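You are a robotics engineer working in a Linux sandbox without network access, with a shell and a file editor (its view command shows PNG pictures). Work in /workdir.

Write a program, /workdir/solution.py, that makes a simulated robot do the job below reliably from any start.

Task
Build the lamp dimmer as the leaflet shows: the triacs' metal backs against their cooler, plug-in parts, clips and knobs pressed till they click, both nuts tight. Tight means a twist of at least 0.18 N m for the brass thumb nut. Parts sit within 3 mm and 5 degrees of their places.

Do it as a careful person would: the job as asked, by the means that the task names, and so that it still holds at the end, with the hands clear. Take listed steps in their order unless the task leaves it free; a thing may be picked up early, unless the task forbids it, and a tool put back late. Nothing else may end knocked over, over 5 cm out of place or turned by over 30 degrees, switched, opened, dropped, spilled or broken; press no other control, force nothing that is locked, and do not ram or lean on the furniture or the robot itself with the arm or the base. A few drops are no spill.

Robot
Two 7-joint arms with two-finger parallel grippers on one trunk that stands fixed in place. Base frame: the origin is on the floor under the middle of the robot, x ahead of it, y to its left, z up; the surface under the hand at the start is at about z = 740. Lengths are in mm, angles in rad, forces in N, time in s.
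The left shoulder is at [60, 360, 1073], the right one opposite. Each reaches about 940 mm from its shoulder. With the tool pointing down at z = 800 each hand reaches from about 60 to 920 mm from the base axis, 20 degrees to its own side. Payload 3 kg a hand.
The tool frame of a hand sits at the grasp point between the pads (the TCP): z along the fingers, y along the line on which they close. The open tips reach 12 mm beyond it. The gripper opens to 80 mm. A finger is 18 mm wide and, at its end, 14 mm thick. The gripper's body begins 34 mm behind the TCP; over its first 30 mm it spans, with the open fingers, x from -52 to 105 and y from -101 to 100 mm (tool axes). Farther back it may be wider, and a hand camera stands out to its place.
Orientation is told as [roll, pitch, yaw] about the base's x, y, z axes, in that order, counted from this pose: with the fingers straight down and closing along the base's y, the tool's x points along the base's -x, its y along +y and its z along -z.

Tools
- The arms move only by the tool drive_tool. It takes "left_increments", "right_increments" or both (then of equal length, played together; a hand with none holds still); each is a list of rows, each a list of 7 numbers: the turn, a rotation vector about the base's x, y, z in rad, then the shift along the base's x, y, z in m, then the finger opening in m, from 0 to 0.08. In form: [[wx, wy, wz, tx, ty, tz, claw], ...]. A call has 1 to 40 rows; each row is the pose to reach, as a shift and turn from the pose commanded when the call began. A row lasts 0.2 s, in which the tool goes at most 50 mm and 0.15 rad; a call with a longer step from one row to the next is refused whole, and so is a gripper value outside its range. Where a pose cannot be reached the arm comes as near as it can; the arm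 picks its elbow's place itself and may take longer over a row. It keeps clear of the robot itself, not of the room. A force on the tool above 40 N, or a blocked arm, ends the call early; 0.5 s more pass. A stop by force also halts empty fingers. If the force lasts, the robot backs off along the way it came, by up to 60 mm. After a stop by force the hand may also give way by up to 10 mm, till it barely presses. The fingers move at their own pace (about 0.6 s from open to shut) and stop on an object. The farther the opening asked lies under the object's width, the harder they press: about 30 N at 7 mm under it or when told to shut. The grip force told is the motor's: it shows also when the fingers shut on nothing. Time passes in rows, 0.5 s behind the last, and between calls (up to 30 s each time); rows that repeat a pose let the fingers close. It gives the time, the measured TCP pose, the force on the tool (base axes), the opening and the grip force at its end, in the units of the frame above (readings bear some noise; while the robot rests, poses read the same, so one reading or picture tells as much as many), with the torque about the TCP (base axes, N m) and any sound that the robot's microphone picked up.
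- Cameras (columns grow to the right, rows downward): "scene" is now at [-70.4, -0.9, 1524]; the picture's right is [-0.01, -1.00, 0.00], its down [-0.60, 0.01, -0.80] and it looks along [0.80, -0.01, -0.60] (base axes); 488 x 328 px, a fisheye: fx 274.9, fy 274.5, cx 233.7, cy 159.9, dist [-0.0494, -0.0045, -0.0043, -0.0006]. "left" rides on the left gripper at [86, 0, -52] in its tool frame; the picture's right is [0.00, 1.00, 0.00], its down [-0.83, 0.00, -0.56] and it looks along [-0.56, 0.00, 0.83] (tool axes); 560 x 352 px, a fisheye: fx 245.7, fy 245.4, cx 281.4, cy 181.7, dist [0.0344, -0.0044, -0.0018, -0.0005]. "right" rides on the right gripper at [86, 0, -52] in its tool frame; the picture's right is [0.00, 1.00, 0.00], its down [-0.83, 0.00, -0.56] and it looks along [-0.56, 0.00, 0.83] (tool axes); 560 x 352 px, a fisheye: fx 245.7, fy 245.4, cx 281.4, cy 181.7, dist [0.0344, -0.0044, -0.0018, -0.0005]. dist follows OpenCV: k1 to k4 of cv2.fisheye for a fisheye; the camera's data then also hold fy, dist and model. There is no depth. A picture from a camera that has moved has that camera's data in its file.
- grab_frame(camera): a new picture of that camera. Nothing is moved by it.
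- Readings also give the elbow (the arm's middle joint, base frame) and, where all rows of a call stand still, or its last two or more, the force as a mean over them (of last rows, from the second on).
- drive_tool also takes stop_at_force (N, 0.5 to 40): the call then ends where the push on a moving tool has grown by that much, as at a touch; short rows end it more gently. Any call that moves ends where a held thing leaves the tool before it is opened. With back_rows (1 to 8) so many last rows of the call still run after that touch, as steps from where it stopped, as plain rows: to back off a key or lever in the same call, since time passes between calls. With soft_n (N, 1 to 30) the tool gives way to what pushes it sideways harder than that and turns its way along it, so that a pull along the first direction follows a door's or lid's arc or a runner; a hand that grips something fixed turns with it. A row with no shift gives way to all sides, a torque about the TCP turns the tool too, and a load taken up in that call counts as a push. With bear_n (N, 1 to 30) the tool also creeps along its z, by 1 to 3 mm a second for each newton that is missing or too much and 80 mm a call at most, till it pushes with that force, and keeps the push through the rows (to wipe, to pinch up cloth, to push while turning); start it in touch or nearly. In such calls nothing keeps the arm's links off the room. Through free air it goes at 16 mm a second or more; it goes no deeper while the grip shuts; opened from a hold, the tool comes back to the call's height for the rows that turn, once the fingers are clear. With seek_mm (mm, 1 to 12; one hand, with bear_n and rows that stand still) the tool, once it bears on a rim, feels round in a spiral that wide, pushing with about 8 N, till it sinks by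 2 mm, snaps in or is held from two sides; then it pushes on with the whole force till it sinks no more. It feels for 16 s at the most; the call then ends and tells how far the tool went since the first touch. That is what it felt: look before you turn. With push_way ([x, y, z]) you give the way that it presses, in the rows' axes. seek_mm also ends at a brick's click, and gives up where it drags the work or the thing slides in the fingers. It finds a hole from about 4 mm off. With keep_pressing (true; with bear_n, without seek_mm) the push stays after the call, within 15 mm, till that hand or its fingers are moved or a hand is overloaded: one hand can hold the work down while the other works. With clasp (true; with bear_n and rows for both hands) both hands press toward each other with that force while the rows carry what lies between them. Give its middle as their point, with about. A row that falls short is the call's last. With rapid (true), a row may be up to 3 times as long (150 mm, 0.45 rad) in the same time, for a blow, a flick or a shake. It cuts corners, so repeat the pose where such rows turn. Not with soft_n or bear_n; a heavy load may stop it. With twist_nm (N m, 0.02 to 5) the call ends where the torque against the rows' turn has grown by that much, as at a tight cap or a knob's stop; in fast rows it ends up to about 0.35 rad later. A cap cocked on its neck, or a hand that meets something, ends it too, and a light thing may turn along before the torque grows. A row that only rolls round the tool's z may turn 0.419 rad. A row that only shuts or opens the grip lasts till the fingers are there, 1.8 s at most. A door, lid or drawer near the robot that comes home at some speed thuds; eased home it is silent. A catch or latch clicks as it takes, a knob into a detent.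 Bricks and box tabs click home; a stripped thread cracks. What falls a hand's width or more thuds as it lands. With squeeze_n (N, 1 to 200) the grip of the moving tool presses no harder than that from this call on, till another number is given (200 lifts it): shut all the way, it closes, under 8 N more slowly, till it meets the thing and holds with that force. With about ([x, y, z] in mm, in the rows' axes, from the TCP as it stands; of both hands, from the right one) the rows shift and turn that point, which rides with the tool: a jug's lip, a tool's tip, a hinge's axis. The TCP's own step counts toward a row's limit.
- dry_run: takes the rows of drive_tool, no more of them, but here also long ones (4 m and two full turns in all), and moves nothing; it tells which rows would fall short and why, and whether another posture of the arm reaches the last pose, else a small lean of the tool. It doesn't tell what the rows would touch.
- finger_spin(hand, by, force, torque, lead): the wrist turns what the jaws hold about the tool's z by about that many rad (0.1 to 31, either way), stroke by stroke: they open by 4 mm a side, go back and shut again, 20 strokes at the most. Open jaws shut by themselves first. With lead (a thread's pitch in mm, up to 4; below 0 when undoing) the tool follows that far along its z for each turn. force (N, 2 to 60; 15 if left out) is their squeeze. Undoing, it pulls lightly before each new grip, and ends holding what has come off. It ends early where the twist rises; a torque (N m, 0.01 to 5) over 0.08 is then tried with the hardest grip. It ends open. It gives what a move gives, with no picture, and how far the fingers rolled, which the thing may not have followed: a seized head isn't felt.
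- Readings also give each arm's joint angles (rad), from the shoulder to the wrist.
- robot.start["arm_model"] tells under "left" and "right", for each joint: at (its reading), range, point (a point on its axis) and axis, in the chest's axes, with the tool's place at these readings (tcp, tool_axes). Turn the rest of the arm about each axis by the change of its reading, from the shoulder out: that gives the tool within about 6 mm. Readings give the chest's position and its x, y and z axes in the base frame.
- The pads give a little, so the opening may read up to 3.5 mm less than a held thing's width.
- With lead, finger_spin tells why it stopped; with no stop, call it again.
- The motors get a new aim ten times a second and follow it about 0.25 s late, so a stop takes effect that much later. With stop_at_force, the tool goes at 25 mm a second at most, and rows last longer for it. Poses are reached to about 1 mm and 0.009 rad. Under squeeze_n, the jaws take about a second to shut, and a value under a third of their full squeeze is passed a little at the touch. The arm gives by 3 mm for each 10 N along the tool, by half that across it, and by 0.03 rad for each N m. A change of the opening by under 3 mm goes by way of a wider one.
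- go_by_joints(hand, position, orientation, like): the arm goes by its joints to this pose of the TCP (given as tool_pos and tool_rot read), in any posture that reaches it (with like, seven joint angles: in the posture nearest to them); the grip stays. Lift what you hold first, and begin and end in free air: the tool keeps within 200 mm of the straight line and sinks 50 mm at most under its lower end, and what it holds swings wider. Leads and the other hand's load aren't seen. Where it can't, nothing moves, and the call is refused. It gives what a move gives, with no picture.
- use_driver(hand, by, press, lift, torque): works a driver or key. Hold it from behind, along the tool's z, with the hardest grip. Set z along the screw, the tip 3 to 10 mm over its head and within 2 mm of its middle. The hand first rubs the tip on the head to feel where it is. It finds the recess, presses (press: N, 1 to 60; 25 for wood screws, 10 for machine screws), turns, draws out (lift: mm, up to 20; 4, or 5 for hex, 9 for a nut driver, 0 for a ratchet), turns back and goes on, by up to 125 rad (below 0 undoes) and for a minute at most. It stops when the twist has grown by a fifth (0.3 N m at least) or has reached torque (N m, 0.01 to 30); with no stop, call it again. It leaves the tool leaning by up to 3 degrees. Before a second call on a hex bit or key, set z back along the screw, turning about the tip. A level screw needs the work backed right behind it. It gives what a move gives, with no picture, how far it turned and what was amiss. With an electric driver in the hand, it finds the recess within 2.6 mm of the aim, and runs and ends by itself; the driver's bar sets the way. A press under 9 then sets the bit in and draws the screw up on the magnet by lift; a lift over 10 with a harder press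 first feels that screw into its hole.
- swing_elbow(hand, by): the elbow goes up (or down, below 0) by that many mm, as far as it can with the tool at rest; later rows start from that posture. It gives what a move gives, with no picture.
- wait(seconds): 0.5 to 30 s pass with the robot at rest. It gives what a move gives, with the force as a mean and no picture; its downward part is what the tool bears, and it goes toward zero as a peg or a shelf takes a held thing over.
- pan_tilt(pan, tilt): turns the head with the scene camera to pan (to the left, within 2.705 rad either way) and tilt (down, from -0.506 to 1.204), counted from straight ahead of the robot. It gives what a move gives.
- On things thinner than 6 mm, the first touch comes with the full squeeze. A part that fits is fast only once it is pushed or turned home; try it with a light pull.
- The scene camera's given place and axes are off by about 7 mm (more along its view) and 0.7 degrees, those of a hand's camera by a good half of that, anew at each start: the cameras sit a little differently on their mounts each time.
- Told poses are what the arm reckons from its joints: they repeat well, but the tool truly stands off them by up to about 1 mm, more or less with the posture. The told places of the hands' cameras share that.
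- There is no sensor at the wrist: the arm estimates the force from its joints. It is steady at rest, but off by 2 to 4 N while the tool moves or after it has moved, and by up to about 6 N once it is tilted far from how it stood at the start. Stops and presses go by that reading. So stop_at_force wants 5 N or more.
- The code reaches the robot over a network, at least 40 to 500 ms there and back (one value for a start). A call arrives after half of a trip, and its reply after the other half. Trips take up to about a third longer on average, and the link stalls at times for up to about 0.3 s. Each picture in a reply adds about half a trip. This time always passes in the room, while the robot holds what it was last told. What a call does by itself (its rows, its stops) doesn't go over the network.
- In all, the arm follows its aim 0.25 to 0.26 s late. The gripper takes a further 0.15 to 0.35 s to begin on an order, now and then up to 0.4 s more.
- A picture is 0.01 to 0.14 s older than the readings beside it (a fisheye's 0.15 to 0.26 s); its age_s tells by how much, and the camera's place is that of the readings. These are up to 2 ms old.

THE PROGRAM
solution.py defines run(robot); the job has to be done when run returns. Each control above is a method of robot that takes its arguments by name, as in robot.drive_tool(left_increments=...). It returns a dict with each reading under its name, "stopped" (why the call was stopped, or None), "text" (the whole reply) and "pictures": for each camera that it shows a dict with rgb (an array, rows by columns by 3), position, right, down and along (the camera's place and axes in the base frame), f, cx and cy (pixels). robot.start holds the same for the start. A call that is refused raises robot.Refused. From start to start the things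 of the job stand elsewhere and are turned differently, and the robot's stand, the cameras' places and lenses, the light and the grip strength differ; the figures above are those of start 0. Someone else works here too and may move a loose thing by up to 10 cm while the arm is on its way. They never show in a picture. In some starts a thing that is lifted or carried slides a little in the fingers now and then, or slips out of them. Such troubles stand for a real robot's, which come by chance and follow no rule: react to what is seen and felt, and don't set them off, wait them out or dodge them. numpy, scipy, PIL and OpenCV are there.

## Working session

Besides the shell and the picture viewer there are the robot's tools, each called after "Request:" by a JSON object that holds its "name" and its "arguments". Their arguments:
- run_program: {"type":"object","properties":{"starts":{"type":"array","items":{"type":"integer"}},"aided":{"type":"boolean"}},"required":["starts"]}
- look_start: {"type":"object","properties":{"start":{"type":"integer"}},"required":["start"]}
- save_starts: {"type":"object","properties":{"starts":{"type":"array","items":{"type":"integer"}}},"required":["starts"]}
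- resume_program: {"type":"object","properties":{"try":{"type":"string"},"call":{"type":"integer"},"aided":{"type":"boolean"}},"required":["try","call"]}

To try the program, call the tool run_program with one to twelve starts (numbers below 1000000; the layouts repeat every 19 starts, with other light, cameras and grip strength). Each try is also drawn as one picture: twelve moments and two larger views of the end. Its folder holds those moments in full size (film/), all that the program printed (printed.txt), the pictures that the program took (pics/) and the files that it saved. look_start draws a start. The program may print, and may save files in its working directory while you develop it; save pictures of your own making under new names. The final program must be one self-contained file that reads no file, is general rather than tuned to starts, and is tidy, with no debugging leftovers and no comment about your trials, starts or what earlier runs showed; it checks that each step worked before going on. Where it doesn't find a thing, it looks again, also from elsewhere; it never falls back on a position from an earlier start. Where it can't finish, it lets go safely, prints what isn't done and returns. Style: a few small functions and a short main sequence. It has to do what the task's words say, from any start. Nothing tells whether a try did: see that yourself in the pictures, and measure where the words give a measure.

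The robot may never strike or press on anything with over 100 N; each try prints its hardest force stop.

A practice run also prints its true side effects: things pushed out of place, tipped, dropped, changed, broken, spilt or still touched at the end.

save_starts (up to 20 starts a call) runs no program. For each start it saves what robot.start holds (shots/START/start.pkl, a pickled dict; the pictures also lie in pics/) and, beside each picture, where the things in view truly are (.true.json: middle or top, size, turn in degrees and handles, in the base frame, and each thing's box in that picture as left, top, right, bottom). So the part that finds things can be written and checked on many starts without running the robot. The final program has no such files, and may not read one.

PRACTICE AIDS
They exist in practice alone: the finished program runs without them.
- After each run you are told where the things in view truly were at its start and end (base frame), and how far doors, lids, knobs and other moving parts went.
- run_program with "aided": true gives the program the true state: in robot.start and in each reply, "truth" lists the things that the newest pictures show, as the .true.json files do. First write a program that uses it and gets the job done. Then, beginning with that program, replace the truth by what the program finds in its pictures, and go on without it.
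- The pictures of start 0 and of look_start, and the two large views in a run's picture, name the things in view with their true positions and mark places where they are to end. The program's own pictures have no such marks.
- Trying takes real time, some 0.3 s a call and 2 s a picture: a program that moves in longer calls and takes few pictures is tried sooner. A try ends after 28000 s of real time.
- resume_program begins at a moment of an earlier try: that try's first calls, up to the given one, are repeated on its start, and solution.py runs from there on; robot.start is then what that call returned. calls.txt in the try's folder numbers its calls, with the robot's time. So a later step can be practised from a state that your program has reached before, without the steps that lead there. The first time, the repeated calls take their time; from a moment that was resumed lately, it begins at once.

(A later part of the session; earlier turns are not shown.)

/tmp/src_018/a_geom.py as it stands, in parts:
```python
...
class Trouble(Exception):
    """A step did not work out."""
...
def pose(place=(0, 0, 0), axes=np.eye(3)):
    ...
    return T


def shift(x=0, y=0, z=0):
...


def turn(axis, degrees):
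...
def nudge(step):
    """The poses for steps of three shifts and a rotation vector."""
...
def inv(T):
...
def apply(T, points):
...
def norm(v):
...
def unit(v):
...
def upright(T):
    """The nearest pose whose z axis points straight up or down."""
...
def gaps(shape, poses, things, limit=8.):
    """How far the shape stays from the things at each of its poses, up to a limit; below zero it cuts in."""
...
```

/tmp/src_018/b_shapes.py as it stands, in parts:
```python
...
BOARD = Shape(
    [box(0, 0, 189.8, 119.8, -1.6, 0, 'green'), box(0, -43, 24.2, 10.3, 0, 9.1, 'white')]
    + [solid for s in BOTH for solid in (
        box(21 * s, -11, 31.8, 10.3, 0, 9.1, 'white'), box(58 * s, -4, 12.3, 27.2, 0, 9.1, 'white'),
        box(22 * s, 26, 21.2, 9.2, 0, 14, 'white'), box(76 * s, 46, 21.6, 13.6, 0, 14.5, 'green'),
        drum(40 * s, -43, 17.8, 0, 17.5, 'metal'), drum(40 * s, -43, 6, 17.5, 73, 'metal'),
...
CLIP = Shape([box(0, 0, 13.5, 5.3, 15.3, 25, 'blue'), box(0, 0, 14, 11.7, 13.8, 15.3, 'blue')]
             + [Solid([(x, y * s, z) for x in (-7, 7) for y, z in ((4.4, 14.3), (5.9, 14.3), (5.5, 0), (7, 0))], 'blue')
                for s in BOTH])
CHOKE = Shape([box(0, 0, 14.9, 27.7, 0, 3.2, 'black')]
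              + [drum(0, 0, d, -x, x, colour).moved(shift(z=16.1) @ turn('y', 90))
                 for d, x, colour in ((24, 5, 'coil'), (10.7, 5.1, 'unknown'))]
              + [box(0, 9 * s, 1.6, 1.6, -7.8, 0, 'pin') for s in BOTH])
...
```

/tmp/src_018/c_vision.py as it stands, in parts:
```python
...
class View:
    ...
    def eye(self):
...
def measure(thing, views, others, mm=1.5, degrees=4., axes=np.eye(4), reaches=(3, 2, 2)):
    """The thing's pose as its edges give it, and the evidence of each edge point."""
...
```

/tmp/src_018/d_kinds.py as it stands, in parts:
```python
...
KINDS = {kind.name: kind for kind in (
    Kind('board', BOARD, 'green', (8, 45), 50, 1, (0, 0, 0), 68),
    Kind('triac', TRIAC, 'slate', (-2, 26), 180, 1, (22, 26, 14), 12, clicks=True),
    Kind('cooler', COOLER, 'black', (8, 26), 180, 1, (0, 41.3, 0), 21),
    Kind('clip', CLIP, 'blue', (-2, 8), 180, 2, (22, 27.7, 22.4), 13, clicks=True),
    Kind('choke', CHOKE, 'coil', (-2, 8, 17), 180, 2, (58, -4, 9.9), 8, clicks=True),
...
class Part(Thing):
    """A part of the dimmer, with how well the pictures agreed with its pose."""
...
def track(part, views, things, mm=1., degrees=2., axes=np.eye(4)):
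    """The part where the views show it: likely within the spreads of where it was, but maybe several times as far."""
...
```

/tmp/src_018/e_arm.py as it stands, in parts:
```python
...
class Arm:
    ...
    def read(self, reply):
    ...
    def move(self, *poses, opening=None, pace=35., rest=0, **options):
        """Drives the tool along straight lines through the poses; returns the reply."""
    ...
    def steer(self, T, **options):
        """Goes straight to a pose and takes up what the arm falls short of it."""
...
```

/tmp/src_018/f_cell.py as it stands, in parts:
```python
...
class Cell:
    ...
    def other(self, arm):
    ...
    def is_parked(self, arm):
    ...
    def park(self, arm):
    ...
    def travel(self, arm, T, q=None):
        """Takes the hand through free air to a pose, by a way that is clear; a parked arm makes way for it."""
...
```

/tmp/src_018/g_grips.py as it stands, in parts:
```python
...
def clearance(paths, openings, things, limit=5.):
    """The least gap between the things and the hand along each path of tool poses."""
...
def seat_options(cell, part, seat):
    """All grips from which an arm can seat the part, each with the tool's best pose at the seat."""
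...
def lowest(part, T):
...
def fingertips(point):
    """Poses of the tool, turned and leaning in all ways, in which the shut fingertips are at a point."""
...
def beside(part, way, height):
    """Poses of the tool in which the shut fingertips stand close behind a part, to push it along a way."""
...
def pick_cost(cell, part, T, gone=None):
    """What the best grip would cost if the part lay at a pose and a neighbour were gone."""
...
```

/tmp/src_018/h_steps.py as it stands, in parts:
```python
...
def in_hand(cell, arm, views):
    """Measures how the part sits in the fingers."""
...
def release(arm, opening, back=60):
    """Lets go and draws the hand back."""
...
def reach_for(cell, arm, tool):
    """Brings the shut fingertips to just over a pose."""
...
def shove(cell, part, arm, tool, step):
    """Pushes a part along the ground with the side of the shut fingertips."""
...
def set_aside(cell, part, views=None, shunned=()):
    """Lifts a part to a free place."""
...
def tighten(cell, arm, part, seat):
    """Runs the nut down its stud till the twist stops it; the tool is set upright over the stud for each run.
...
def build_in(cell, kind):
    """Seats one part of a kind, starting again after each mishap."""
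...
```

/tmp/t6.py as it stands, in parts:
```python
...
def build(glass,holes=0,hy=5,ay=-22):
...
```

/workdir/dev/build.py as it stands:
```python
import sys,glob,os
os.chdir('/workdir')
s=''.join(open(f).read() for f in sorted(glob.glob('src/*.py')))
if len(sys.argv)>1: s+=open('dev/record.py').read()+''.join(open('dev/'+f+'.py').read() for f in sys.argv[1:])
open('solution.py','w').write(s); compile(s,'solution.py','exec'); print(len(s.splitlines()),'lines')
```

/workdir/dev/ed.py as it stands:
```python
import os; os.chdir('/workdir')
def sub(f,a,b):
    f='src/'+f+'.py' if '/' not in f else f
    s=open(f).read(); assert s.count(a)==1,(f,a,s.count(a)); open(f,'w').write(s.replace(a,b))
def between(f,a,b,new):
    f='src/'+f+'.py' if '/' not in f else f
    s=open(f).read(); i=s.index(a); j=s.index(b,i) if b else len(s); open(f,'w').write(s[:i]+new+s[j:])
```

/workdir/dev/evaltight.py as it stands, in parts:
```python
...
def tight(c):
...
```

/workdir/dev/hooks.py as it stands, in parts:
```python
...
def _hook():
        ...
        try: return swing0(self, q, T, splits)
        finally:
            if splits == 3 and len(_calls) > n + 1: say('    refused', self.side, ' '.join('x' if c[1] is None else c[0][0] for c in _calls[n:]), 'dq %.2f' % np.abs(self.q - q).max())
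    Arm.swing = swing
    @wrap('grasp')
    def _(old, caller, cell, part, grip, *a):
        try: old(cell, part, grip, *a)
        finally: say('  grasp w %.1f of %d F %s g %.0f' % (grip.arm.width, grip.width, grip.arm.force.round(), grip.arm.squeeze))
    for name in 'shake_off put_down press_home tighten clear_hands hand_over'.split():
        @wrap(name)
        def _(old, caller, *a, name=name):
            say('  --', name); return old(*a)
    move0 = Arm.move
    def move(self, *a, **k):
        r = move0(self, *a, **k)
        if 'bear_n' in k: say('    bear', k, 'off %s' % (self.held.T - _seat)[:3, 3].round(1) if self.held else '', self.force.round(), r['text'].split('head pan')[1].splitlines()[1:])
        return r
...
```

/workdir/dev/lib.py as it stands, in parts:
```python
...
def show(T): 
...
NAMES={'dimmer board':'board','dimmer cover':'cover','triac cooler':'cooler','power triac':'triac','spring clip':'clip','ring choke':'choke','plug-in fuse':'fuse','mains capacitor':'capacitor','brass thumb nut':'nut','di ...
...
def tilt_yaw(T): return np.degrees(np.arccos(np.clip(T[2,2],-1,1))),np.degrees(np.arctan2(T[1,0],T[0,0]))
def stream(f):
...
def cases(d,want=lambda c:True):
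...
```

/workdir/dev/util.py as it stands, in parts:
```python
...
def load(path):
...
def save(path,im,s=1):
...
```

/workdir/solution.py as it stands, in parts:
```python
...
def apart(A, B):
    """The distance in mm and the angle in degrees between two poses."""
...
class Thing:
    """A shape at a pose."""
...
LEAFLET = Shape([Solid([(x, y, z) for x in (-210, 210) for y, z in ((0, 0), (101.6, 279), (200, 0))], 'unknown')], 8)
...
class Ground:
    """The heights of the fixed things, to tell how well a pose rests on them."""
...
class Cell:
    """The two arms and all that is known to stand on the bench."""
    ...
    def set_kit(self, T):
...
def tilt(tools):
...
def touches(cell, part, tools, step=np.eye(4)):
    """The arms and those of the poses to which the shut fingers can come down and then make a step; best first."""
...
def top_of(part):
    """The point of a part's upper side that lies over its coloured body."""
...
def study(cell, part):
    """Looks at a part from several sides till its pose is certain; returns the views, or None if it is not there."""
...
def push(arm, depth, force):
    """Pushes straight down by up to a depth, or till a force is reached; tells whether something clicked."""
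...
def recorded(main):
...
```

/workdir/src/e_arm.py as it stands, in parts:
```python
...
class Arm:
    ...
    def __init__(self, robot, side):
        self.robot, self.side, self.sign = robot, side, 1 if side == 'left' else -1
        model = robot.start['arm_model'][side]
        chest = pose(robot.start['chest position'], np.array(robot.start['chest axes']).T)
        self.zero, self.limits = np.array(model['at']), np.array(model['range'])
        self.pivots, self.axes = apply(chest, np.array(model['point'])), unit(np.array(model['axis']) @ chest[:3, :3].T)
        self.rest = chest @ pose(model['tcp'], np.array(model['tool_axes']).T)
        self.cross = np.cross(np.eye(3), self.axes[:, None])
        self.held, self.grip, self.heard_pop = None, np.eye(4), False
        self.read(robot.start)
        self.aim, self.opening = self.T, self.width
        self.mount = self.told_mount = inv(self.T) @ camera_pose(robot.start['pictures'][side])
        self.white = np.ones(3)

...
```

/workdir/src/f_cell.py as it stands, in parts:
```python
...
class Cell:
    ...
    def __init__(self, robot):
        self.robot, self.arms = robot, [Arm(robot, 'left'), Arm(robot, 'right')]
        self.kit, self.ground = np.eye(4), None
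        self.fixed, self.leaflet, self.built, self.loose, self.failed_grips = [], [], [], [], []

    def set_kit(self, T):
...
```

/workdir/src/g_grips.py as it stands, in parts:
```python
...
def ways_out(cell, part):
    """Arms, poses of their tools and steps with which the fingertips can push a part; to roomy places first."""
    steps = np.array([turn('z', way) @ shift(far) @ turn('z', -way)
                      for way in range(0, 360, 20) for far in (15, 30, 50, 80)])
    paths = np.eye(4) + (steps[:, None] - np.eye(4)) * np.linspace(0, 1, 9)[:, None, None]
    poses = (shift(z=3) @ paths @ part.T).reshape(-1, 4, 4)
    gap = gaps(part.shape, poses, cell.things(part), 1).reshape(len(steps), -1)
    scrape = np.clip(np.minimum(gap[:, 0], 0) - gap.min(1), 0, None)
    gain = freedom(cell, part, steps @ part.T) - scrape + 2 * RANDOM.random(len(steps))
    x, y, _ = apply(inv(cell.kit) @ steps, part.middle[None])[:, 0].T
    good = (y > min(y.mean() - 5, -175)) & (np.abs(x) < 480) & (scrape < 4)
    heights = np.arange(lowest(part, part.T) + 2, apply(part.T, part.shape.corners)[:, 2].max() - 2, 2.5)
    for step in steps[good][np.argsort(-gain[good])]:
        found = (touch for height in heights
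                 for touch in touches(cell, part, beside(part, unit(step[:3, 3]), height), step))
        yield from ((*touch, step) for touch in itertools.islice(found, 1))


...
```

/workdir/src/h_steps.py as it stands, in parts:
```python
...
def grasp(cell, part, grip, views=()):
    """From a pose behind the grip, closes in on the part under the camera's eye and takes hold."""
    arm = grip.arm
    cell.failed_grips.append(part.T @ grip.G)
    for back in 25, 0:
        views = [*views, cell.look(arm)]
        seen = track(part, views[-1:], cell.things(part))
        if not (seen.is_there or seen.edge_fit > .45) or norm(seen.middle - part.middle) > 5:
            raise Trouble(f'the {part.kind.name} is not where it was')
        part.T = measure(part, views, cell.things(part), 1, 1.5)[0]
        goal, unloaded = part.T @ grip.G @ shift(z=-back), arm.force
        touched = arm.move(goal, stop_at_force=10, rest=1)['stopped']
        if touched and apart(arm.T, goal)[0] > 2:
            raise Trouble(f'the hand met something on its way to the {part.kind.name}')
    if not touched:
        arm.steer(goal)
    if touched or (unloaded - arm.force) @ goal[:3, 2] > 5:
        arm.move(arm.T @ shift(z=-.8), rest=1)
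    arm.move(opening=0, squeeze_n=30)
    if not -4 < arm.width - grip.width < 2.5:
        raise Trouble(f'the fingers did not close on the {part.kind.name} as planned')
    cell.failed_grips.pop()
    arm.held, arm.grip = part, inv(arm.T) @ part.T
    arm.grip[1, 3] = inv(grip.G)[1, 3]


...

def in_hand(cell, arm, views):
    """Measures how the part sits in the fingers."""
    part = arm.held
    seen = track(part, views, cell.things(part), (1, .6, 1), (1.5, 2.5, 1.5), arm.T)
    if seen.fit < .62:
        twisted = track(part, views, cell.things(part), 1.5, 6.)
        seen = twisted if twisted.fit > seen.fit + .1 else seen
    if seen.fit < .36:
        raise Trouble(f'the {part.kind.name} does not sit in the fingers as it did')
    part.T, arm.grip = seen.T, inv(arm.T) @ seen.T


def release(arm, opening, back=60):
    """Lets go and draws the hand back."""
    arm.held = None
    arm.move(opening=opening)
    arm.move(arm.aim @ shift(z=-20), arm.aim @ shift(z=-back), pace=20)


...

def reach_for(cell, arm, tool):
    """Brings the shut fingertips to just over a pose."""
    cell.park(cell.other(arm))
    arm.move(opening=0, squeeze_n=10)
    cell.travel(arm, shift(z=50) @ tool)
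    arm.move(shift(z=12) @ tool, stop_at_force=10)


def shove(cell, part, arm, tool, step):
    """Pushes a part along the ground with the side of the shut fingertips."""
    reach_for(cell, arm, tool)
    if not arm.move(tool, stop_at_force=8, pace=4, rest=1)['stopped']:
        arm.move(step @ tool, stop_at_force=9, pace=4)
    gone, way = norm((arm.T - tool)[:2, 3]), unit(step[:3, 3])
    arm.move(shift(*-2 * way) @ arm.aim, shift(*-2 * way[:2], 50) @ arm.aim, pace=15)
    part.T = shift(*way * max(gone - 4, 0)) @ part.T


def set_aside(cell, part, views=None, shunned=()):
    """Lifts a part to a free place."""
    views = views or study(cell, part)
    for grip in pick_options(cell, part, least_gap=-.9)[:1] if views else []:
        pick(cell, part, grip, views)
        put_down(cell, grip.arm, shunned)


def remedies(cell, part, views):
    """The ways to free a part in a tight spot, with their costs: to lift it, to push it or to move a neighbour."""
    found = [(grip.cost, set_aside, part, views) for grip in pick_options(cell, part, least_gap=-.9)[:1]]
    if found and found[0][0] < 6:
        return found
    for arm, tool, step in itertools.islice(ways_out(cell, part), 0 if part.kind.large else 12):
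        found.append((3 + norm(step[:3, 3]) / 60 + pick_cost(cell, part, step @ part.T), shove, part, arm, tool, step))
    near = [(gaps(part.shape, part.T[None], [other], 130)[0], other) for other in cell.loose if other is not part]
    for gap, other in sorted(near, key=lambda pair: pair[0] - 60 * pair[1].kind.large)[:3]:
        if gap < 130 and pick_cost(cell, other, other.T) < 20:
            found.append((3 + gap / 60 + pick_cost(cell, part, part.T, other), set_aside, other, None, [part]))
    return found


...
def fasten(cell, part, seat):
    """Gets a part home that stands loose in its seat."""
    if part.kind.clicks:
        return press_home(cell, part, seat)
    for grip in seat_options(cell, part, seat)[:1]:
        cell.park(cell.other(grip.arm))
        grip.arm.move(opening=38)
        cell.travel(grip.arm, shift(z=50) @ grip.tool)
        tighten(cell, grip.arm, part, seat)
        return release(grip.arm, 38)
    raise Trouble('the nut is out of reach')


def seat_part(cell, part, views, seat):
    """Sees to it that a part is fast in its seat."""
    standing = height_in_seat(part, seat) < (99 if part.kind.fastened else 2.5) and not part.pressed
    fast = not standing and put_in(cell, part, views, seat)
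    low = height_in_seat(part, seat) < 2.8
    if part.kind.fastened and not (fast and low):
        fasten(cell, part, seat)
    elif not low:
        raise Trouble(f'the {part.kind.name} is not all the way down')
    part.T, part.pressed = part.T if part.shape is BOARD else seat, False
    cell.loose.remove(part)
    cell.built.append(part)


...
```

View /tmp/o1.png

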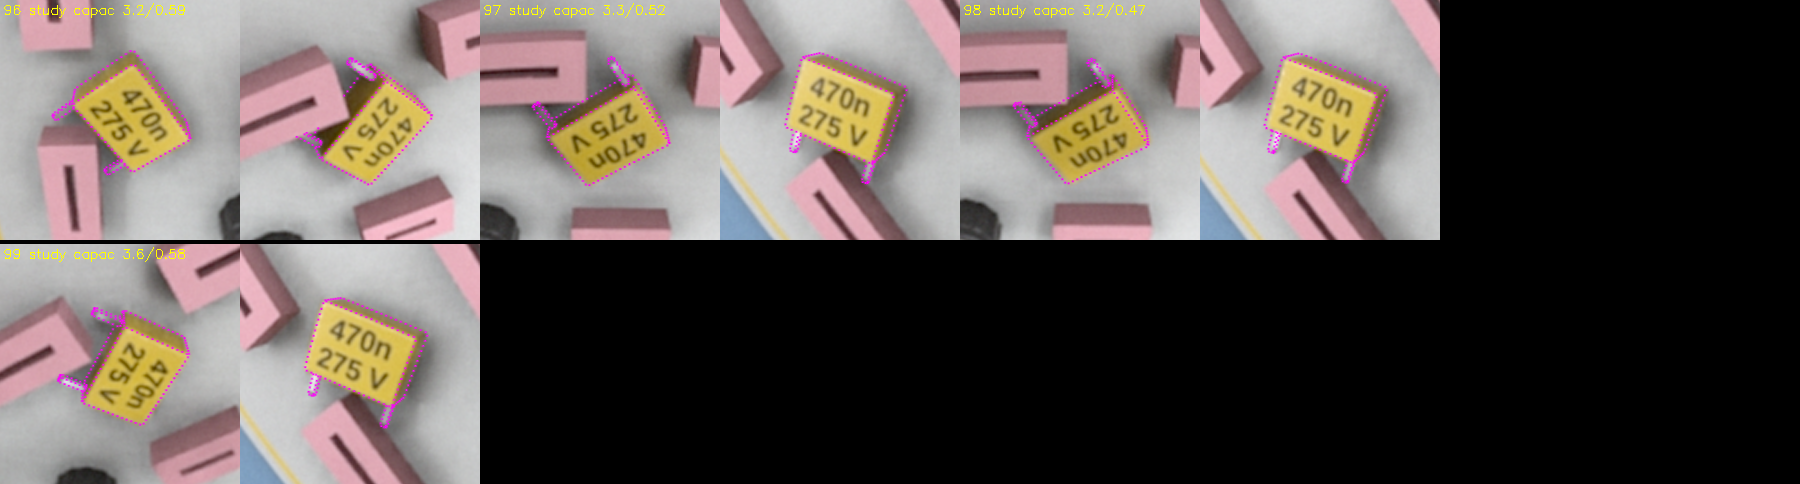

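```bash
cd /workdir; cat dev/tightset.py dev/evaltight.py; cat > /tmp/y.py <<'E'
exec(open('dev/lib.py').read())
import collections
R=collections.defaultdict(list)
for d in sorted(glob.glob('runs/01[678]_*')):
    for c in stream(d+'/cases.bin'):
        if c['what']!='track' or not c['truth']: continue
        k=c['part'][0]
        if k in('nut','knob'): continue
        p=Part(KINDS[k],c['result']); tr=[t for t in c['truth'] if NAMES.get(t['name'])==k]
        if not tr: continue
        t=min(tr,key=lambda t:norm(p.middle-t['centre']))
        if t['tilt']>8 or norm(p.middle-t['centre'])>6: continue
        w=lambda a:(a+45)%90-45
        meas=w(tilt_yaw(p.T)[1]-t['yaw'])
        if c['caller']=='in_hand':
            tool=c['args'][2] if len(c['args'])>2 else None
            if tool is None: continue
            if abs(tool[2,1])>.3: continue
            mech=w(np.degrees(np.arctan2(tool[1,1],tool[0,1]))-t['yaw'])
            R[k,'hand'].append((meas,mech,tilt_yaw(p.T)[0]-t['tilt']))
        elif c['caller']=='put_in': R[k,'seated'].append((meas,w(t['yaw']),tilt_yaw(p.T)[0]-t['tilt']))
for k,v in sorted(R.items()):
    v=np.abs(np.array(v)); print(k,len(v),'measured yaw err',np.percentile(v[:,0],[50,90,100]),'mech/true',np.percentile(v[:,1],[50,90,100]),'tilt',np.percentile(v[:,2],[50,90,100]))
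E
export OMP_NUM_THREADS=1 OPENBLAS_NUM_THREADS=1; python3 /tmp/y.py
```

```text
exec(open('/workdir/dev/lib.py').read())
import re
out=[]
for r in sorted(glob.glob('runs/01[3-9]_*')):
    L=open(r+'/log.txt').read().splitlines(); ns=[]
    for i,l in enumerate(L):
        m='NO PLAN' in l and re.search(r'\]\s+(\d+) study',L[i-1])
        if m: ns.append(int(m.group(1)))
    for c in stream(r+'/cases.bin'):
        if c['what']=='study' and c['n'] in ns:
            if any(o['run']==r and norm(o['T'][:3,3]-c['result'][:3,3])<6 for o in out): continue
            out.append(dict(run=r,n=c['n'],kind=c['part'][0],T=c['result'],things=c['things']))
start=light('runs/014_start0')[0]; start.pop('truth',None)
pickle.dump((start,out),open('dev/tight.pkl','wb')); print(len(out))
exec(open('/workdir/dev/lib.py').read())
start,S=pickle.load(open('dev/tight.pkl','rb'))
def tight(c):
    cell=Cell(FakeRobot(start)); th=[unmeta(t) for t in c['things']]; cell.set_kit(th[0].T); cell.leaflet=[t for t in th if t.shape is LEAFLET]
    p=Part(KINDS[c['kind']],c['T']); parts=[t for t in th if isinstance(t,Part)]
    board=[t for t in parts if t.shape is BOARD][0]
    cell.built=[t for t in parts if t is board or any(apart(t.T,board.T@s)[0]<1 for s in t.kind.seats)]
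    cell.loose=[t for t in parts if t not in cell.built]+[p]
    return cell,p
if __name__=='__main__':
  for c in S:
    if c['kind']=='nut' or not any(k in c['run']+' ' for k in sys.argv[1:] or ['']): continue
    cell,p=tight(c); t=time.time(); seats=np.array(cell.open_seats(p.kind))
    o=plan(cell,p,seat_options(cell,p,seats[apart(p.T,seats)[0].argmin()])); t1=time.time()-t; r=[] if o else remedies(cell,p,None)
    print(c['run'][5:],c['n'],c['kind'],apply(inv(cell.kit),p.middle[None])[0].round(),'plan %.1f w%d'%(o[0].cost,o[0].width) if o else ' '.join('%.1f:%s' % (c[0], c[2].kind.name if c[1] is set_aside else (inv(cell.kit)[:3, :3] @ c[5][:3, 3])[:2].round().astype(int).tolist()) for c in sorted(r, key=lambda c: c[0])[:5]),'%.0f/%.0fs'%(t1,time.time()-t-t1),flush=True)
('board', 'hand') 65 measured yaw err [0.2  0.31 0.85] mech/true [0.16 0.4  1.01] tilt [0.19 0.36 0.59]
('board', 'seated') 22 measured yaw err [0.09 0.27 0.3 ] mech/true [0. 0. 0.] tilt [0.07 0.16 0.19]
('capacitor', 'hand') 146 measured yaw err [0.7  1.96 3.08] mech/true [0.28 0.61 0.98] tilt [ 1.11  2.9  10.01]
('capacitor', 'seated') 44 measured yaw err [0.6  1.73 2.14] mech/true [0. 1. 1.] tilt [0.73 1.92 2.86]
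('choke', 'hand') 146 measured yaw err [0.83 2.29 3.74] mech/true [0.35 0.99 2.42] tilt [1.53 4.19 6.32]
('choke', 'seated') 45 measured yaw err [0.39 1.64 2.21] mech/true [0. 1. 1.] tilt [0.64 1.48 3.44]
('clip', 'hand') 143 measured yaw err [0.66 1.94 5.47] mech/true [0.2  0.47 0.66] tilt [0.87 2.25 3.79]
('clip', 'seated') 44 measured yaw err [0.85 1.8  2.66] mech/true [1. 2. 5.] tilt [0.82 2.24 3.57]
('cooler', 'hand') 73 measured yaw err [0.2  0.51 0.64] mech/true [0.24 0.39 0.75] tilt [0.37 0.83 1.6 ]
('cooler', 'seated') 22 measured yaw err [0.22 0.52 0.6 ] mech/true [0. 0. 1.] tilt [0.42 0.82 1.04]
('cover', 'hand') 70 measured yaw err [0.31 0.56 0.71] mech/true [0.24 0.51 0.99] tilt [0.46 1.39 2.79]
('cover', 'seated') 22 measured yaw err [0.14 0.4  0.49] mech/true [0. 0. 1.] tilt [0.22 0.31 0.96]
('fuse', 'hand') 75 measured yaw err [1.25 3.48 7.74] mech/true [0.32 3.34 4.09] tilt [0.97 2.49 5.47]
('fuse', 'seated') 22 measured yaw err [0.59 1.74 3.34] mech/true [0. 1. 1.] tilt [0.82 2.79 4.01]
('triac', 'hand') 142 measured yaw err [0.65 1.79 3.63] mech/true [0.26 0.45 0.69] tilt [0.65 2.14 5.23]
('triac', 'seated') 43 measured yaw err [0.83 2.12 3.42] mech/true [1. 2. 3.] tilt [0.72 2.1  3.06]
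```

```bash
cd /workdir; cat > /tmp/e.py <<'E'
exec(open('dev/ed.py').read())
sub('e_arm',"self.held, self.grip, self.heard_pop = None, np.eye(4), False","self.held, self.grip, self.pinch, self.heard_pop = None, np.eye(4), np.zeros(3), False")
sub('h_steps',"""    arm.held, arm.grip = part, inv(arm.T) @ part.T
""","""    arm.held, arm.grip, arm.pinch = part, inv(arm.T) @ part.T, grip.G[:3, 1]
""")
between('h_steps',"def in_hand(","def release(",'''def in_hand(cell, arm, views):
    """Measures how the part sits in the fingers; a small one is taken to lie square between the pads."""
    part, things = arm.held, cell.things(arm.held)
    seen = track(part, views, things, (1, .6, 1), (1.5, 2.5, 1.5), arm.T)
    if seen.fit < .62:
        twisted = track(part, views, things, 1.5, 6.)
        seen = twisted if twisted.fit > seen.fit + .1 else seen
    if seen.fit < .36:
        raise Trouble(f'the {part.kind.name} does not sit in the fingers as it did')
    lean = np.cross(seen.T[:3, :3] @ arm.pinch, arm.T[:3, 1])
    if part.shape.radius < 40 and norm(lean) < (.1 if part.shape is CHOKE else .3):
        seen.T = shift(*seen.middle) @ nudge([0, 0, 0, *lean]) @ shift(*-seen.middle) @ seen.T
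        seen.T = measure(seen, views, things, (1, .6, 1), (.1, 1.2, .1), arm.T)[0]
    part.T, arm.grip = seen.T, inv(arm.T) @ seen.T


''')
sub('f_cell',"self.fixed, self.leaflet, self.built, self.loose, self.failed_grips = [], [], [], [], []\n","self.fixed, self.leaflet, self.built, self.loose = [], [], [], []\n        self.failed_grips, self.blocked_pushes = [], []\n")
between('h_steps',"def shove(","def set_aside(",'''def shove(cell, part, arm, tool, step):
    """Pushes a part along the ground with the side of the shut fingertips."""
    reach_for(cell, arm, tool)
    if not arm.move(tool, stop_at_force=8, pace=4, rest=1)['stopped']:
        arm.move(step @ tool, stop_at_force=9, pace=2.5)
    gone, way, blocked = norm((arm.T - tool)[:2, 3]), unit(step[:3, 3]), arm.reply['stopped']
    arm.move(shift(*-2 * way) @ arm.aim, shift(*-2 * way[:2], 50) @ arm.aim, pace=15)
    part.T = shift(*way * max(gone - 4, 0)) @ part.T
    if blocked or gone < 10:
        cell.blocked_pushes.append((part.middle, way))


''')
sub('h_steps',"""        found.append((3 + norm(step[:3, 3]) / 60 + pick_cost(cell, part, step @ part.T), shove, part, arm, tool, step))
""","""        blocked = sum(norm(place - part.middle) < 8 and way @ unit(step[:3, 3]) > .8 for place, way in cell.blocked_pushes)
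        cost = 3 + 8 * blocked + norm(step[:3, 3]) / 60 + pick_cost(cell, part, step @ part.T)
        found.append((cost, shove, part, arm, tool, step))
""".replace("blocked = sum(norm(place - part.middle) < 8 and way @ unit(step[:3, 3]) > .8 for place","blocked = sum(norm(place - part.middle) < 8 and way @ unit(step[:3, 3]) > .8\n                      for place"))
E
python3 /tmp/e.py; export OMP_NUM_THREADS=1 OPENBLAS_NUM_THREADS=1; python3 dev/tightset.py; python3 dev/evaltight.py 017 > /tmp/a1 & python3 dev/evaltight.py 018 > /tmp/a2; wait; cat /tmp/a1 /tmp/a2
```

```text
85
017_start19 56 choke [ 81. 106.   7.] 5.2:choke 3/1s
017_start19 69 choke [-341. -146.    7.] 6.0:[-49, -9] 6.4:[-79, -14] 6.4:[-79, 14] 6.4:[-5, -14] 6.5:[-43, -25] 1/22s
017_start19 70 choke [-342. -154.    6.] 8.9:choke 10.9:[-5, -14] 10.9:[13, -8] 11.0:[-10, -11] 11.0:[-13, -7] 1/10s
017_start22 55 choke [-86. -96.   7.] 3.5:choke 2/1s
017_start22 75 choke [ -99. -105.    7.] 7.1:[-30, 5] 7.1:[-30, -5] 7.4:[-43, 25] 8.0:[69, -40] 8.3:[-15, 3] 1/9s
017_start25 57 choke [-87. 111.   6.] 23.2:[15, -3] 23.2:[-13, -7] 23.2:[-15, -3] 23.5:cover 1/20s
017_start25 58 choke [-75. 110.   7.] 14.0:[15, -3] 23.2:[13, -8] 23.2:[-10, -11] 23.2:[-15, -3] 23.2:[-13, -7] 1/22s
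017_start25 59 choke [-63. 108.   7.] 11.0:cover 15.1:choke 23.2:[-15, -3] 23.2:[-10, -11] 23.2:[13, -8] 1/22s
017_start25 64 choke [-69. 127.   6.] 7.3:[0, 15] 7.5:[-10, 11] 7.6:[13, 7] 7.7:[-30, 5] 7.8:[-10, 28] 2/10s
017_start25 65 choke [-63. 137.   7.] 4.3:choke 2/1s
017_start25 78 choke [  87. -166.   -1.] 8.7:choke 11.9:[-13, -7] 11.9:[15, -3] 11.9:[-15, 3] 11.9:[13, -8] 1/6s
017_start25 91 fuse [-386.  -44.    2.] 7.1:[-43, -25] 7.2:[-32, -38] 7.4:[-26, -15] 7.5:[-27, -75] 7.6:cover 1/8s
018_start23 50 choke [ -42. -114.    7.] 6.7:[-13, 8] 6.7:choke 6.8:[-30, -5] 7.0:[-30, 5] 7.1:[-49, -9] 3/18s
018_start24 105 capacitor [-215.  156.    4.] 4.2:capacitor 1/0s
018_start35 63 choke [-215.  -58.   13.] 8.1:choke 11.1:[0, -15] 11.1:[15, 3] 11.2:knob 11.2:knob 1/13s
018_start35 97 capacitor [-340.  -61.    6.] 5.3:[5, -14] 5.3:cover 5.5:[0, -15] 5.6:[19, -23] 6.3:[10, -28] 1/11s
018_start44 55 choke [-86. 111.   7.] 15.4:cover 23.2:[15, -3] 23.2:[-15, -3] 23.2:[-13, -8] 23.5:[-30, -5] 1/19s
018_start44 72 choke [  87. -166.   -1.] 8.6:choke 11.8:[-15, -3] 11.8:[15, 3] 11.9:[13, -7] 11.9:[-13, -8] 1/5s
018_start44 86 fuse [-386.  -44.    2.] 6.7:[-19, -23] 7.0:[-32, -38] 7.2:[-43, -25] 7.6:[-79, -14] 7.6:[-69, -40] 2/10s
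018_start45 56 choke [ -40. -177.   -1.] 3.9:choke 2/1s
018_start45 73 choke [-372.   -4.    7.] 3.6:choke 2/1s
018_start58 96 capacitor [-293. -101.    6.] 10.7:[0, 15] 23.5:knob 24.0:cover 24.9:knob 1/9s
018_start70 61 choke [-376. -118.    8.] 3.5:choke 2/1s
018_start70 94 capacitor [-194.  169.   -2.] 5.6:cover 2/17sTraceback (most recent call last):
  File "/workdir/dev/evaltight.py", line 13, in <module>
    cell,p=tight(c); t=time.time(); seats=np.array(cell.open_seats(p.kind))
           ~~~~~^^^
  File "/workdir/dev/evaltight.py", line 6, in tight
    board=[t for t in parts if t.shape is BOARD][0]
          ~~~~~~~~~~~~~~~~~~~~~~~~~~~~~~~~~~~~~~^^^
IndexError: list index out of range
```

```bash
cd /workdir; export OMP_NUM_THREADS=1 OPENBLAS_NUM_THREADS=1; cat > /tmp/t.py <<'E'
__name__='x'; exec(open('/workdir/dev/evaltight.py').read())
c=[c for c in S if '018_start58' in c['run']][0]
cell,p=tight(c); K=inv(cell.kit)
print(show(K@p.T), (K@p.T)[:3,:3])
# map
im=np.full((600,600,3),255,np.uint8); f=lambda q:((q[:,:2]-[-360,-30])*[4.5,-4.5]).astype(np.int32)
for t in cell.things():
    for s in t.shape.solids:
        if s.radius<60: cv2.polylines(im,[cv2.convexHull(f(apply(K@t.T,s.corners)))],True,(0,0,0) if t is not p else (255,0,0))
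save(im,'/tmp/o.png') if 0 else Image.fromarray(im).save('/tmp/o.png')
for way in range(0,360,20):
    row=[]
    for far in 8,15,30:
        step=cell.kit@turn('z',way)@shift(far)@turn('z',-way)@K; step[:3,:3]=np.eye(3); step[:3,3]=cell.kit[:3,:3]@turn('z',way)[:3,0]*far
        paths=np.eye(4)+(step-np.eye(4))*np.linspace(0,1,9)[:,None,None]
        g=gaps(p.shape,shift(z=3)@paths@p.T,cell.things(p),1); sc=max(min(g[0],0)-g.min(),0)
        heights = np.arange(lowest(p, p.T) + 2, apply(p.T, p.shape.corners)[:, 2].max() - 2, 2.5)
        best=-9
        for h in heights:
            tools=beside(p,unit(step[:3,3]),h)
            if len(tools):
                ways=[np.eye(4)+(step-np.eye(4))*s for s in (0,.5,1)]+[shift(z=15)]
                best=max(best,clearance(np.array(ways)@tools[:,None],np.zeros(len(tools)),cell.things(p)).max())
        row.append('%d: scrape %.1f gap %.1f pick %.1f'%(far,sc,best,pick_cost(cell,p,step@p.T) if sc<4 else 99))
    print(way,' | '.join(row))
E
python3 /tmp/t.py
```

```text
[-289.82 -105.52    6.5 ] rpy [  90.69    0.06 -144.34] [[-0.81 -0.01 -0.58]
 [-0.58  0.01  0.81]
 [-0.    1.   -0.01]]
0 8: scrape 2.7 gap 4.0 pick 20.0 | 15: scrape 3.8 gap 4.0 pick 5.3 | 30: scrape 4.6 gap 4.0 pick 99.0
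20 8: scrape 1.7 gap -2.1 pick 20.0 | 15: scrape 1.7 gap -2.1 pick 3.8 | 30: scrape 1.7 gap -2.1 pick 20.0
40 8: scrape 1.4 gap -2.1 pick 20.0 | 15: scrape 1.7 gap -2.1 pick 4.0 | 30: scrape 1.7 gap -2.1 pick 20.0
60 8: scrape 0.0 gap -0.9 pick 20.0 | 15: scrape 0.9 gap -1.0 pick 3.0 | 30: scrape 1.8 gap -1.0 pick 20.0
80 8: scrape 0.0 gap 2.2 pick 20.0 | 15: scrape 0.0 gap 1.0 pick 7.0 | 30: scrape 4.6 gap -0.0 pick 99.0
100 8: scrape 0.0 gap 1.3 pick 20.0 | 15: scrape 0.0 gap -0.7 pick 8.6 | 30: scrape 4.4 gap -1.0 pick 99.0
120 8: scrape 0.0 gap -1.0 pick 20.0 | 15: scrape 0.0 gap -1.0 pick 9.2 | 30: scrape 4.4 gap -1.0 pick 99.0
140 8: scrape 0.0 gap -1.8 pick 20.0 | 15: scrape 0.0 gap -1.8 pick 7.5 | 30: scrape 2.2 gap -1.8 pick 3.6
160 8: scrape 0.0 gap -2.1 pick 9.5 | 15: scrape 1.3 gap -2.1 pick 7.6 | 30: scrape 1.7 gap -2.1 pick 6.2
180 8: scrape 1.2 gap 4.0 pick 9.0 | 15: scrape 4.3 gap 4.0 pick 99.0 | 30: scrape 4.6 gap 4.0 pick 99.0
200 8: scrape 2.4 gap 5.0 pick 8.6 | 15: scrape 4.6 gap 5.0 pick 99.0 | 30: scrape 4.6 gap 3.4 pick 99.0
220 8: scrape 2.6 gap 2.7 pick 6.5 | 15: scrape 4.7 gap 3.1 pick 99.0 | 30: scrape 4.7 gap 1.0 pick 99.0
240 8: scrape 1.9 gap -0.4 pick 9.4 | 15: scrape 3.7 gap -0.4 pick 20.0 | 30: scrape 4.7 gap -0.4 pick 99.0
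260 8: scrape 3.7 gap -0.7 pick 20.0 | 15: scrape 4.7 gap -0.7 pick 99.0 | 30: scrape 4.7 gap -1.4 pick 99.0
280 8: scrape 4.6 gap -0.8 pick 99.0 | 15: scrape 4.7 gap -0.8 pick 99.0 | 30: scrape 4.7 gap -1.2 pick 99.0
300 8: scrape 4.6 gap 0.9 pick 99.0 | 15: scrape 4.7 gap 0.9 pick 99.0 | 30: scrape 4.7 gap -0.6 pick 99.0
320 8: scrape 4.6 gap 5.0 pick 99.0 | 15: scrape 4.7 gap 5.0 pick 99.0 | 30: scrape 4.7 gap 2.1 pick 99.0
340 8: scrape 4.6 gap 5.0 pick 99.0 | 15: scrape 4.7 gap 5.0 pick 99.0 | 30: scrape 4.6 gap 2.9 pick 99.0
```

View /tmp/o.png

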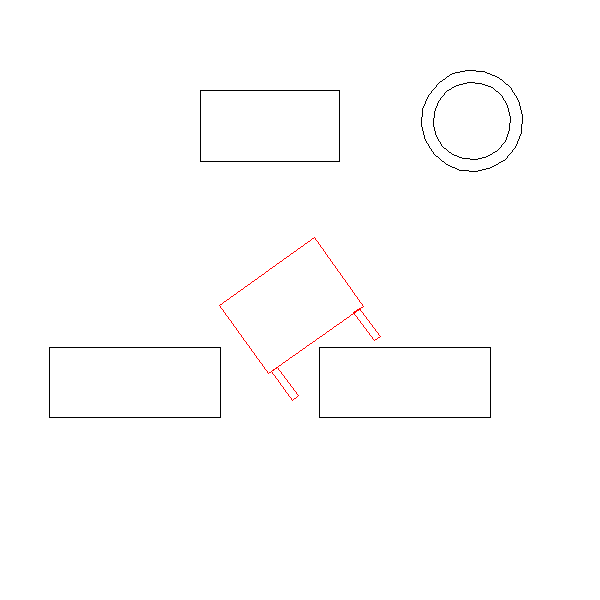

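```bash
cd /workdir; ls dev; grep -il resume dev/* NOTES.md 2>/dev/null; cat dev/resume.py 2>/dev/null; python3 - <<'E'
import pickle,glob
for f in sorted(glob.glob('/workdir/runs/018_start58/state_*.pkl')): print(f[-6:-4],pickle.load(open(f,'rb'))['call'],end='; ')
E
```

```text
ba.py
build.py
collect.py
ed.py
errs.py
evalclose.py
evalodd.py
evalplan.py
evalseat.py
evalspot.py
evaltight.py
exp1.py
full.py
hooks.py
kin0.py
label.py
lg.sh
lib.py
ovs.py
rd.py
record.py
replay.py
rob0.py
same.py
tidy1.py
tight.pkl
tightset.py
train.py
util.py
v5.py
00 32; 01 68; 02 108; 03 187; 04 247; 05 285; 06 325; 07 393; 08 449; 09 521; 10 593; 11 980; 12 1017; 13 1090; 14 1145; 15 1184; 
```

```bash
cd /workdir; cat > dev/mkresume.py <<'E'
# mkresume.py RUN STATE BODYFILE : solution.py that restores a saved state and runs body(cell)
import sys,pickle,base64,subprocess,zlib
run,n,body=sys.argv[1:4]
start=pickle.load(open('/workdir/runs/%s/record.bin'%run,'rb')); S=pickle.load(open('/workdir/runs/%s/state_%02d.pkl'%(run,int(n)),'rb'))
keep={k:start[k] for k in('arm_model','chest position','chest axes')}
keep['pictures']={s:{k:start['pictures'][s][k] for k in('position','right','down','along')} for s in('left','right')}
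subprocess.run(['python3','/workdir/dev/build.py','hooks'])
s=open('/workdir/solution.py').read()+'\n'+open(body).read()+'''
def _resume(robot):
    import pickle,base64
    keep,S=pickle.loads(base64.b64decode(%r)); robot.start={**robot.start,**keep}
    cell=Cell(robot); cell.set_kit(S['kit']); cell.leaflet=[Thing(LEAFLET,S['leaflet'])]; cell.ground=Ground(cell.kit)
    for name,T,b in S['parts']: (cell.built if b else cell.loose).append(Part(KINDS[name],T))
    for a,(m,w,q,T,aim,width,op) in zip(cell.arms,S['arms']): a.mount,a.white,a.q,a.T,a.aim,a.width,a.opening=m,w,q,T,aim,width,op
    globals()['_seat']=np.eye(4); body(cell)
run=recorded(_resume)
'''%base64.b64encode(pickle.dumps((keep,S)))
open('/workdir/solution.py','w').write(s); print('call',S['call'],'calls.txt:',[l for l in open('/workdir/runs/%s/calls.txt'%run) if l.startswith('%d '%S['call'])], 'lines',len(open('/workdir/runs/%s/calls.txt'%run).readlines()))
E
cat > /tmp/body.py <<'E'
def dragx(cell, part, way, far, depth, spin=0):
    step = shift(*cell.kit[:3, :3] @ turn('z', way)[:3, 0] * far)
    T0 = part.T
    for arm, tool in touches(cell, part, fingertips(top_of(part)), step)[:1]:
        reach_for(cell, arm, tool)
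        push(arm, 16, 6)
        z = arm.T[2, 3] - tool[2, 3]
        arm.move(shift(z=-depth) @ arm.aim, rest=1)
        f = arm.force; A = arm.T
        c = shift(*(arm.T @ shift(z=12))[:3, 3])
        arm.move(step @ c @ turn('z', spin) @ inv(c) @ arm.aim, stop_at_force=14, pace=3)
        f2, went, st = arm.force, (arm.T - A)[:3, 3], arm.reply['stopped']
        arm.move(shift(z=50) @ arm.aim, pace=15)
        m0 = part.middle; part.T = shift(*went[:2]) @ part.T
        ok = study(cell, part)
        print(part.kind.name, way, far, 'tilt %d z %.1f' % (tilt(tool), z), 'F', f.round(), f2.round(), 'went', went.round(1), 'part', (part.middle - m0).round(1), 'turned %.0f' % apart(part.T @ part.kind.same, T0)[1].min(), bool(ok), (st or '')[:70])
        return
    print('no touch', part.kind.name, way)
def body(cell):
    p = [p for p in cell.loose if p.kind.name == 'capacitor'][0]
    study(cell, p)
    dragx(cell, p, 65, 14, 2)
    dragx(cell, p, 180, 50, 1)
    dragx(cell, p, 0, 30, 3)
    dragx(cell, p, 180, 10, 2, 40)
    p = [p for p in cell.loose if p.kind.name == 'nut'][-1]
    study(cell, p)
    dragx(cell, p, 180, 20, 2)
E
python3 dev/mkresume.py 018_start58 10 /tmp/body.py; sed -n 590,596p runs/018_start58/calls.txt
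```

```text
2140 lines
call 593 calls.txt: ['593 826.1 s grab_frame\n'] lines 1224
590 820.9 s grab_frame
591 823.9 s go_by_joints
592 826.0 s go_by_joints
593 826.1 s grab_frame
594 828.9 s go_by_joints
595 829.0 s grab_frame
596 844.5 s drive_tool
```

```bash
cd /workdir; cat >> dev/mkresume.py <<'E'
f=open('/workdir/runs/%s/record.bin'%run,'rb'); pickle.load(f); print('RESUME AT',sum(not isinstance(pickle.load(f)[2],str) for _ in range(S['call'])))
E
python3 dev/mkresume.py 018_start58 10 /tmp/body.py
```

```text
2140 lines
call 593 calls.txt: ['593 826.1 s grab_frame\n'] lines 1224
RESUME AT 590
```

Request:
{"name": "resume_program", "arguments": {"try": "018_start58", "call": 590, "aided": true}}

```text
start 58: the program ran to its end; ended at 933 s after 68 calls; force stops 2, the hardest at 40 N; side effects: none; picture: runs/019_start58/film.png
truly, at the start (base frame, mm): dimmer board middle [836.0, -297.0, 794.0], turned 177.0 degrees; triac cooler middle [664.0, -406.0, 760.0], turned 44.0 degrees; dimmer cover middle [808.0, 251.0, 794.0], turned -172.0 degrees; power triac middle [590.0, -195.0, 766.0], turned -90.0 degrees; power triac middle [590.0, -240.0, 766.0], turned -90.0 degrees; spring clip middle [749.0, -196.0, 761.0], turned 143.0 degrees; spring clip middle [638.0, -274.0, 761.0], turned -177.0 degrees; ring choke middle [525.0, 76.0, 747.0], turned -31.0 degrees; ring choke middle [592.0, -154.0, 755.0], turned 133.0 degrees; mains capacitor middle [761.0, 99.0, 753.0], turned -18.0 degrees; mains capacitor middle [604.0, 258.0, 753.0], turned 126.0 degrees; plug-in fuse middle [595.0, 88.0, 753.0], turned -69.0 degrees; brass thumb nut middle [590.0, -300.0, 755.0], turned 90.0 degrees; brass thumb nut middle [523.0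, -311.0, 747.0], turned 136.0 degrees; dimmer knob middle [673.0, 137.0, 756.0], turned 158.0 degrees; dimmer knob middle [648.0, 220.0, 756.0], turned -103.0 degrees
truly, at the end (base frame, mm): dimmer board middle [706.0, -33.0, 805.0], turned -90.0 degrees; triac cooler middle [747.0, -33.0, 784.0], turned -90.0 degrees; dimmer cover middle [808.0, 251.0, 794.0], turned -172.0 degrees; mains capacitor middle [613.0, 272.0, 753.0], turned 153.0 degrees; brass thumb nut middle [590.0, -300.0, 755.0], turned 90.0 degrees; brass thumb nut middle [524.0, -306.0, 747.0], turned 135.0 degrees; dimmer knob middle [648.0, 220.0, 756.0], turned -103.0 degrees; dimmer kitting board middle [705.0, -35.0, 752.0], turned -90.0 degrees; dimmer base middle [706.0, -34.0, 792.0], turned -90.0 degrees
capacitor 65 14 tilt 0 z 0.7 F [-1.  0.  7.] [-1.  0.  4.] went [ 8.4 -4.1  0. ] part [ 3.8 -2.   0.9] turned 1 True stopped in row 5 (left hand): the force on the tool changed by as much
capacitor 180 50 tilt 0 z -0.4 F [-1.  1.  5.] [0. 2. 0.] went [ 0.1 50.2 -1. ] part [ 2.3 11.1 -0.8] turned 4 True 
capacitor 0 30 tilt 0 z 0.4 F [-2.  3.  8.] [-0.  1.  6.] went [ 0.6 -2.4  0. ] part [-0.4 -0.2  0.1] turned 4 True stopped in row 3 (left hand): the force on the tool passed its limit a
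capacitor 180 10 tilt 0 z 0.4 F [-1.  2.  5.] [1. 0. 5.] went [0.8 9.7 0. ] part [ 2.6  5.2 -1.3] turned 26 True 
nut 180 20 tilt 0 z -0.2 F [-1. -4.  6.] [ 1. -2.  0.] went [0.5 9.8 0.3] part [ 1.1  5.  -0.2] turned 4 True stopped in row 6 (right hand): the force on the tool passed its limit 
cpu 8 s, 159 MB
```

```bash
cd /workdir; cat > /tmp/e.py <<'E'
exec(open('dev/ed.py').read())
sub('g_grips',"for far in (15, 30, 50, 80)","for far in (8, 15, 30, 50, 80)")
between('h_steps',"def reach_for(","def set_aside(",'''def hover(cell, arm, tool, opening):
    """Brings the hand, with the fingers at an opening, to well over a pose."""
    cell.park(cell.other(arm))
    arm.move(opening=opening, squeeze_n=10)
    cell.travel(arm, shift(z=50) @ tool)


def reach_for(cell, arm, tool):
    """Brings the shut fingertips to just over a pose."""
    hover(cell, arm, tool, 0)
    arm.move(shift(z=12) @ tool, stop_at_force=10)


def shove(cell, part, arm, tool, step):
    """Pushes a part along the ground with the side of the shut fingertips."""
    way, far = unit(step[:3, 3]), norm(step[:3, 3])
    reach_for(cell, arm, tool)
    if not arm.move(tool, stop_at_force=8, pace=4, rest=1)['stopped']:
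        arm.move(shift(*way * (far + 3)) @ tool, stop_at_force=9, pace=2.5)
    gone = max(norm((arm.T - tool)[:2, 3]) - 4, 0)
    arm.move(shift(*-2 * way) @ arm.aim, shift(*-2 * way[:2], 50) @ arm.aim, pace=15)
    part.T = shift(*way * gone) @ part.T
    if gone < far - 3:
        cell.blocked_pushes.append((part.middle, way))


''')
between('h_steps',"""        cell.park(cell.other(grip.arm))
        grip.arm.move(opening=38)""","        tighten(cell, grip.arm, part, seat)","        hover(cell, grip.arm, grip.tool, 38)\n")
sub('h_steps',"def seat_part(",'''def square_up(cell, part, seat):
    """Turns a clicked part straight by closing the fingers on it as it ought to sit."""
    for grip in seat_options(cell, part, seat)[:1]:
        hover(cell, grip.arm, grip.tool, grip.opening)
        if not grip.arm.move(grip.tool, stop_at_force=8, pace=10)['stopped']:
            grip.arm.steer(grip.tool)
            grip.arm.move(opening=0, squeeze_n=30)
        release(grip.arm, grip.opening)


def seat_part(''')
sub('h_steps',"""    part.T, part.pressed = part.T if part.shape is BOARD else seat, False
""","""    if part.shape is CLIP and apart(upright(part.T) @ part.kind.same, seat)[1].min() > 3.5:
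        square_up(cell, part, seat)
    part.T, part.pressed = part.T if part.shape is BOARD else seat, False
""")
sub('h_steps','"""Turns a clicked part straight','"""Turns a seated part straight')
sub('dev/hooks.py',"'shake_off put_down","'square_up shake_off put_down")
E
python3 /tmp/e.py; cat > /tmp/body.py <<'E'
def body(cell):
    def tell(arm):
        for t in cell.robot.grab_frame(camera=arm.side)['truth']:
            if 'clip' in t['name'] or 'triac' in t['name']: print(t['name'], t['centre'], t['yaw'], t['tilt'], end='; ')
        print()
    for p in [p for p in cell.built if p.shape is CLIP]:
        square_up(cell, p, p.T)
        arm = [a for a in cell.arms if not cell.is_parked(a)][0]; tell(arm)
    for k in 'choke', 'choke', 'fuse':
        build_in(cell, KINDS[k])
E
python3 dev/mkresume.py 018_start35 6 /tmp/body.py
```

```text
2156 lines
call 299 calls.txt: ['299 455.6 s grab_frame\n'] lines 898
RESUME AT 299
```

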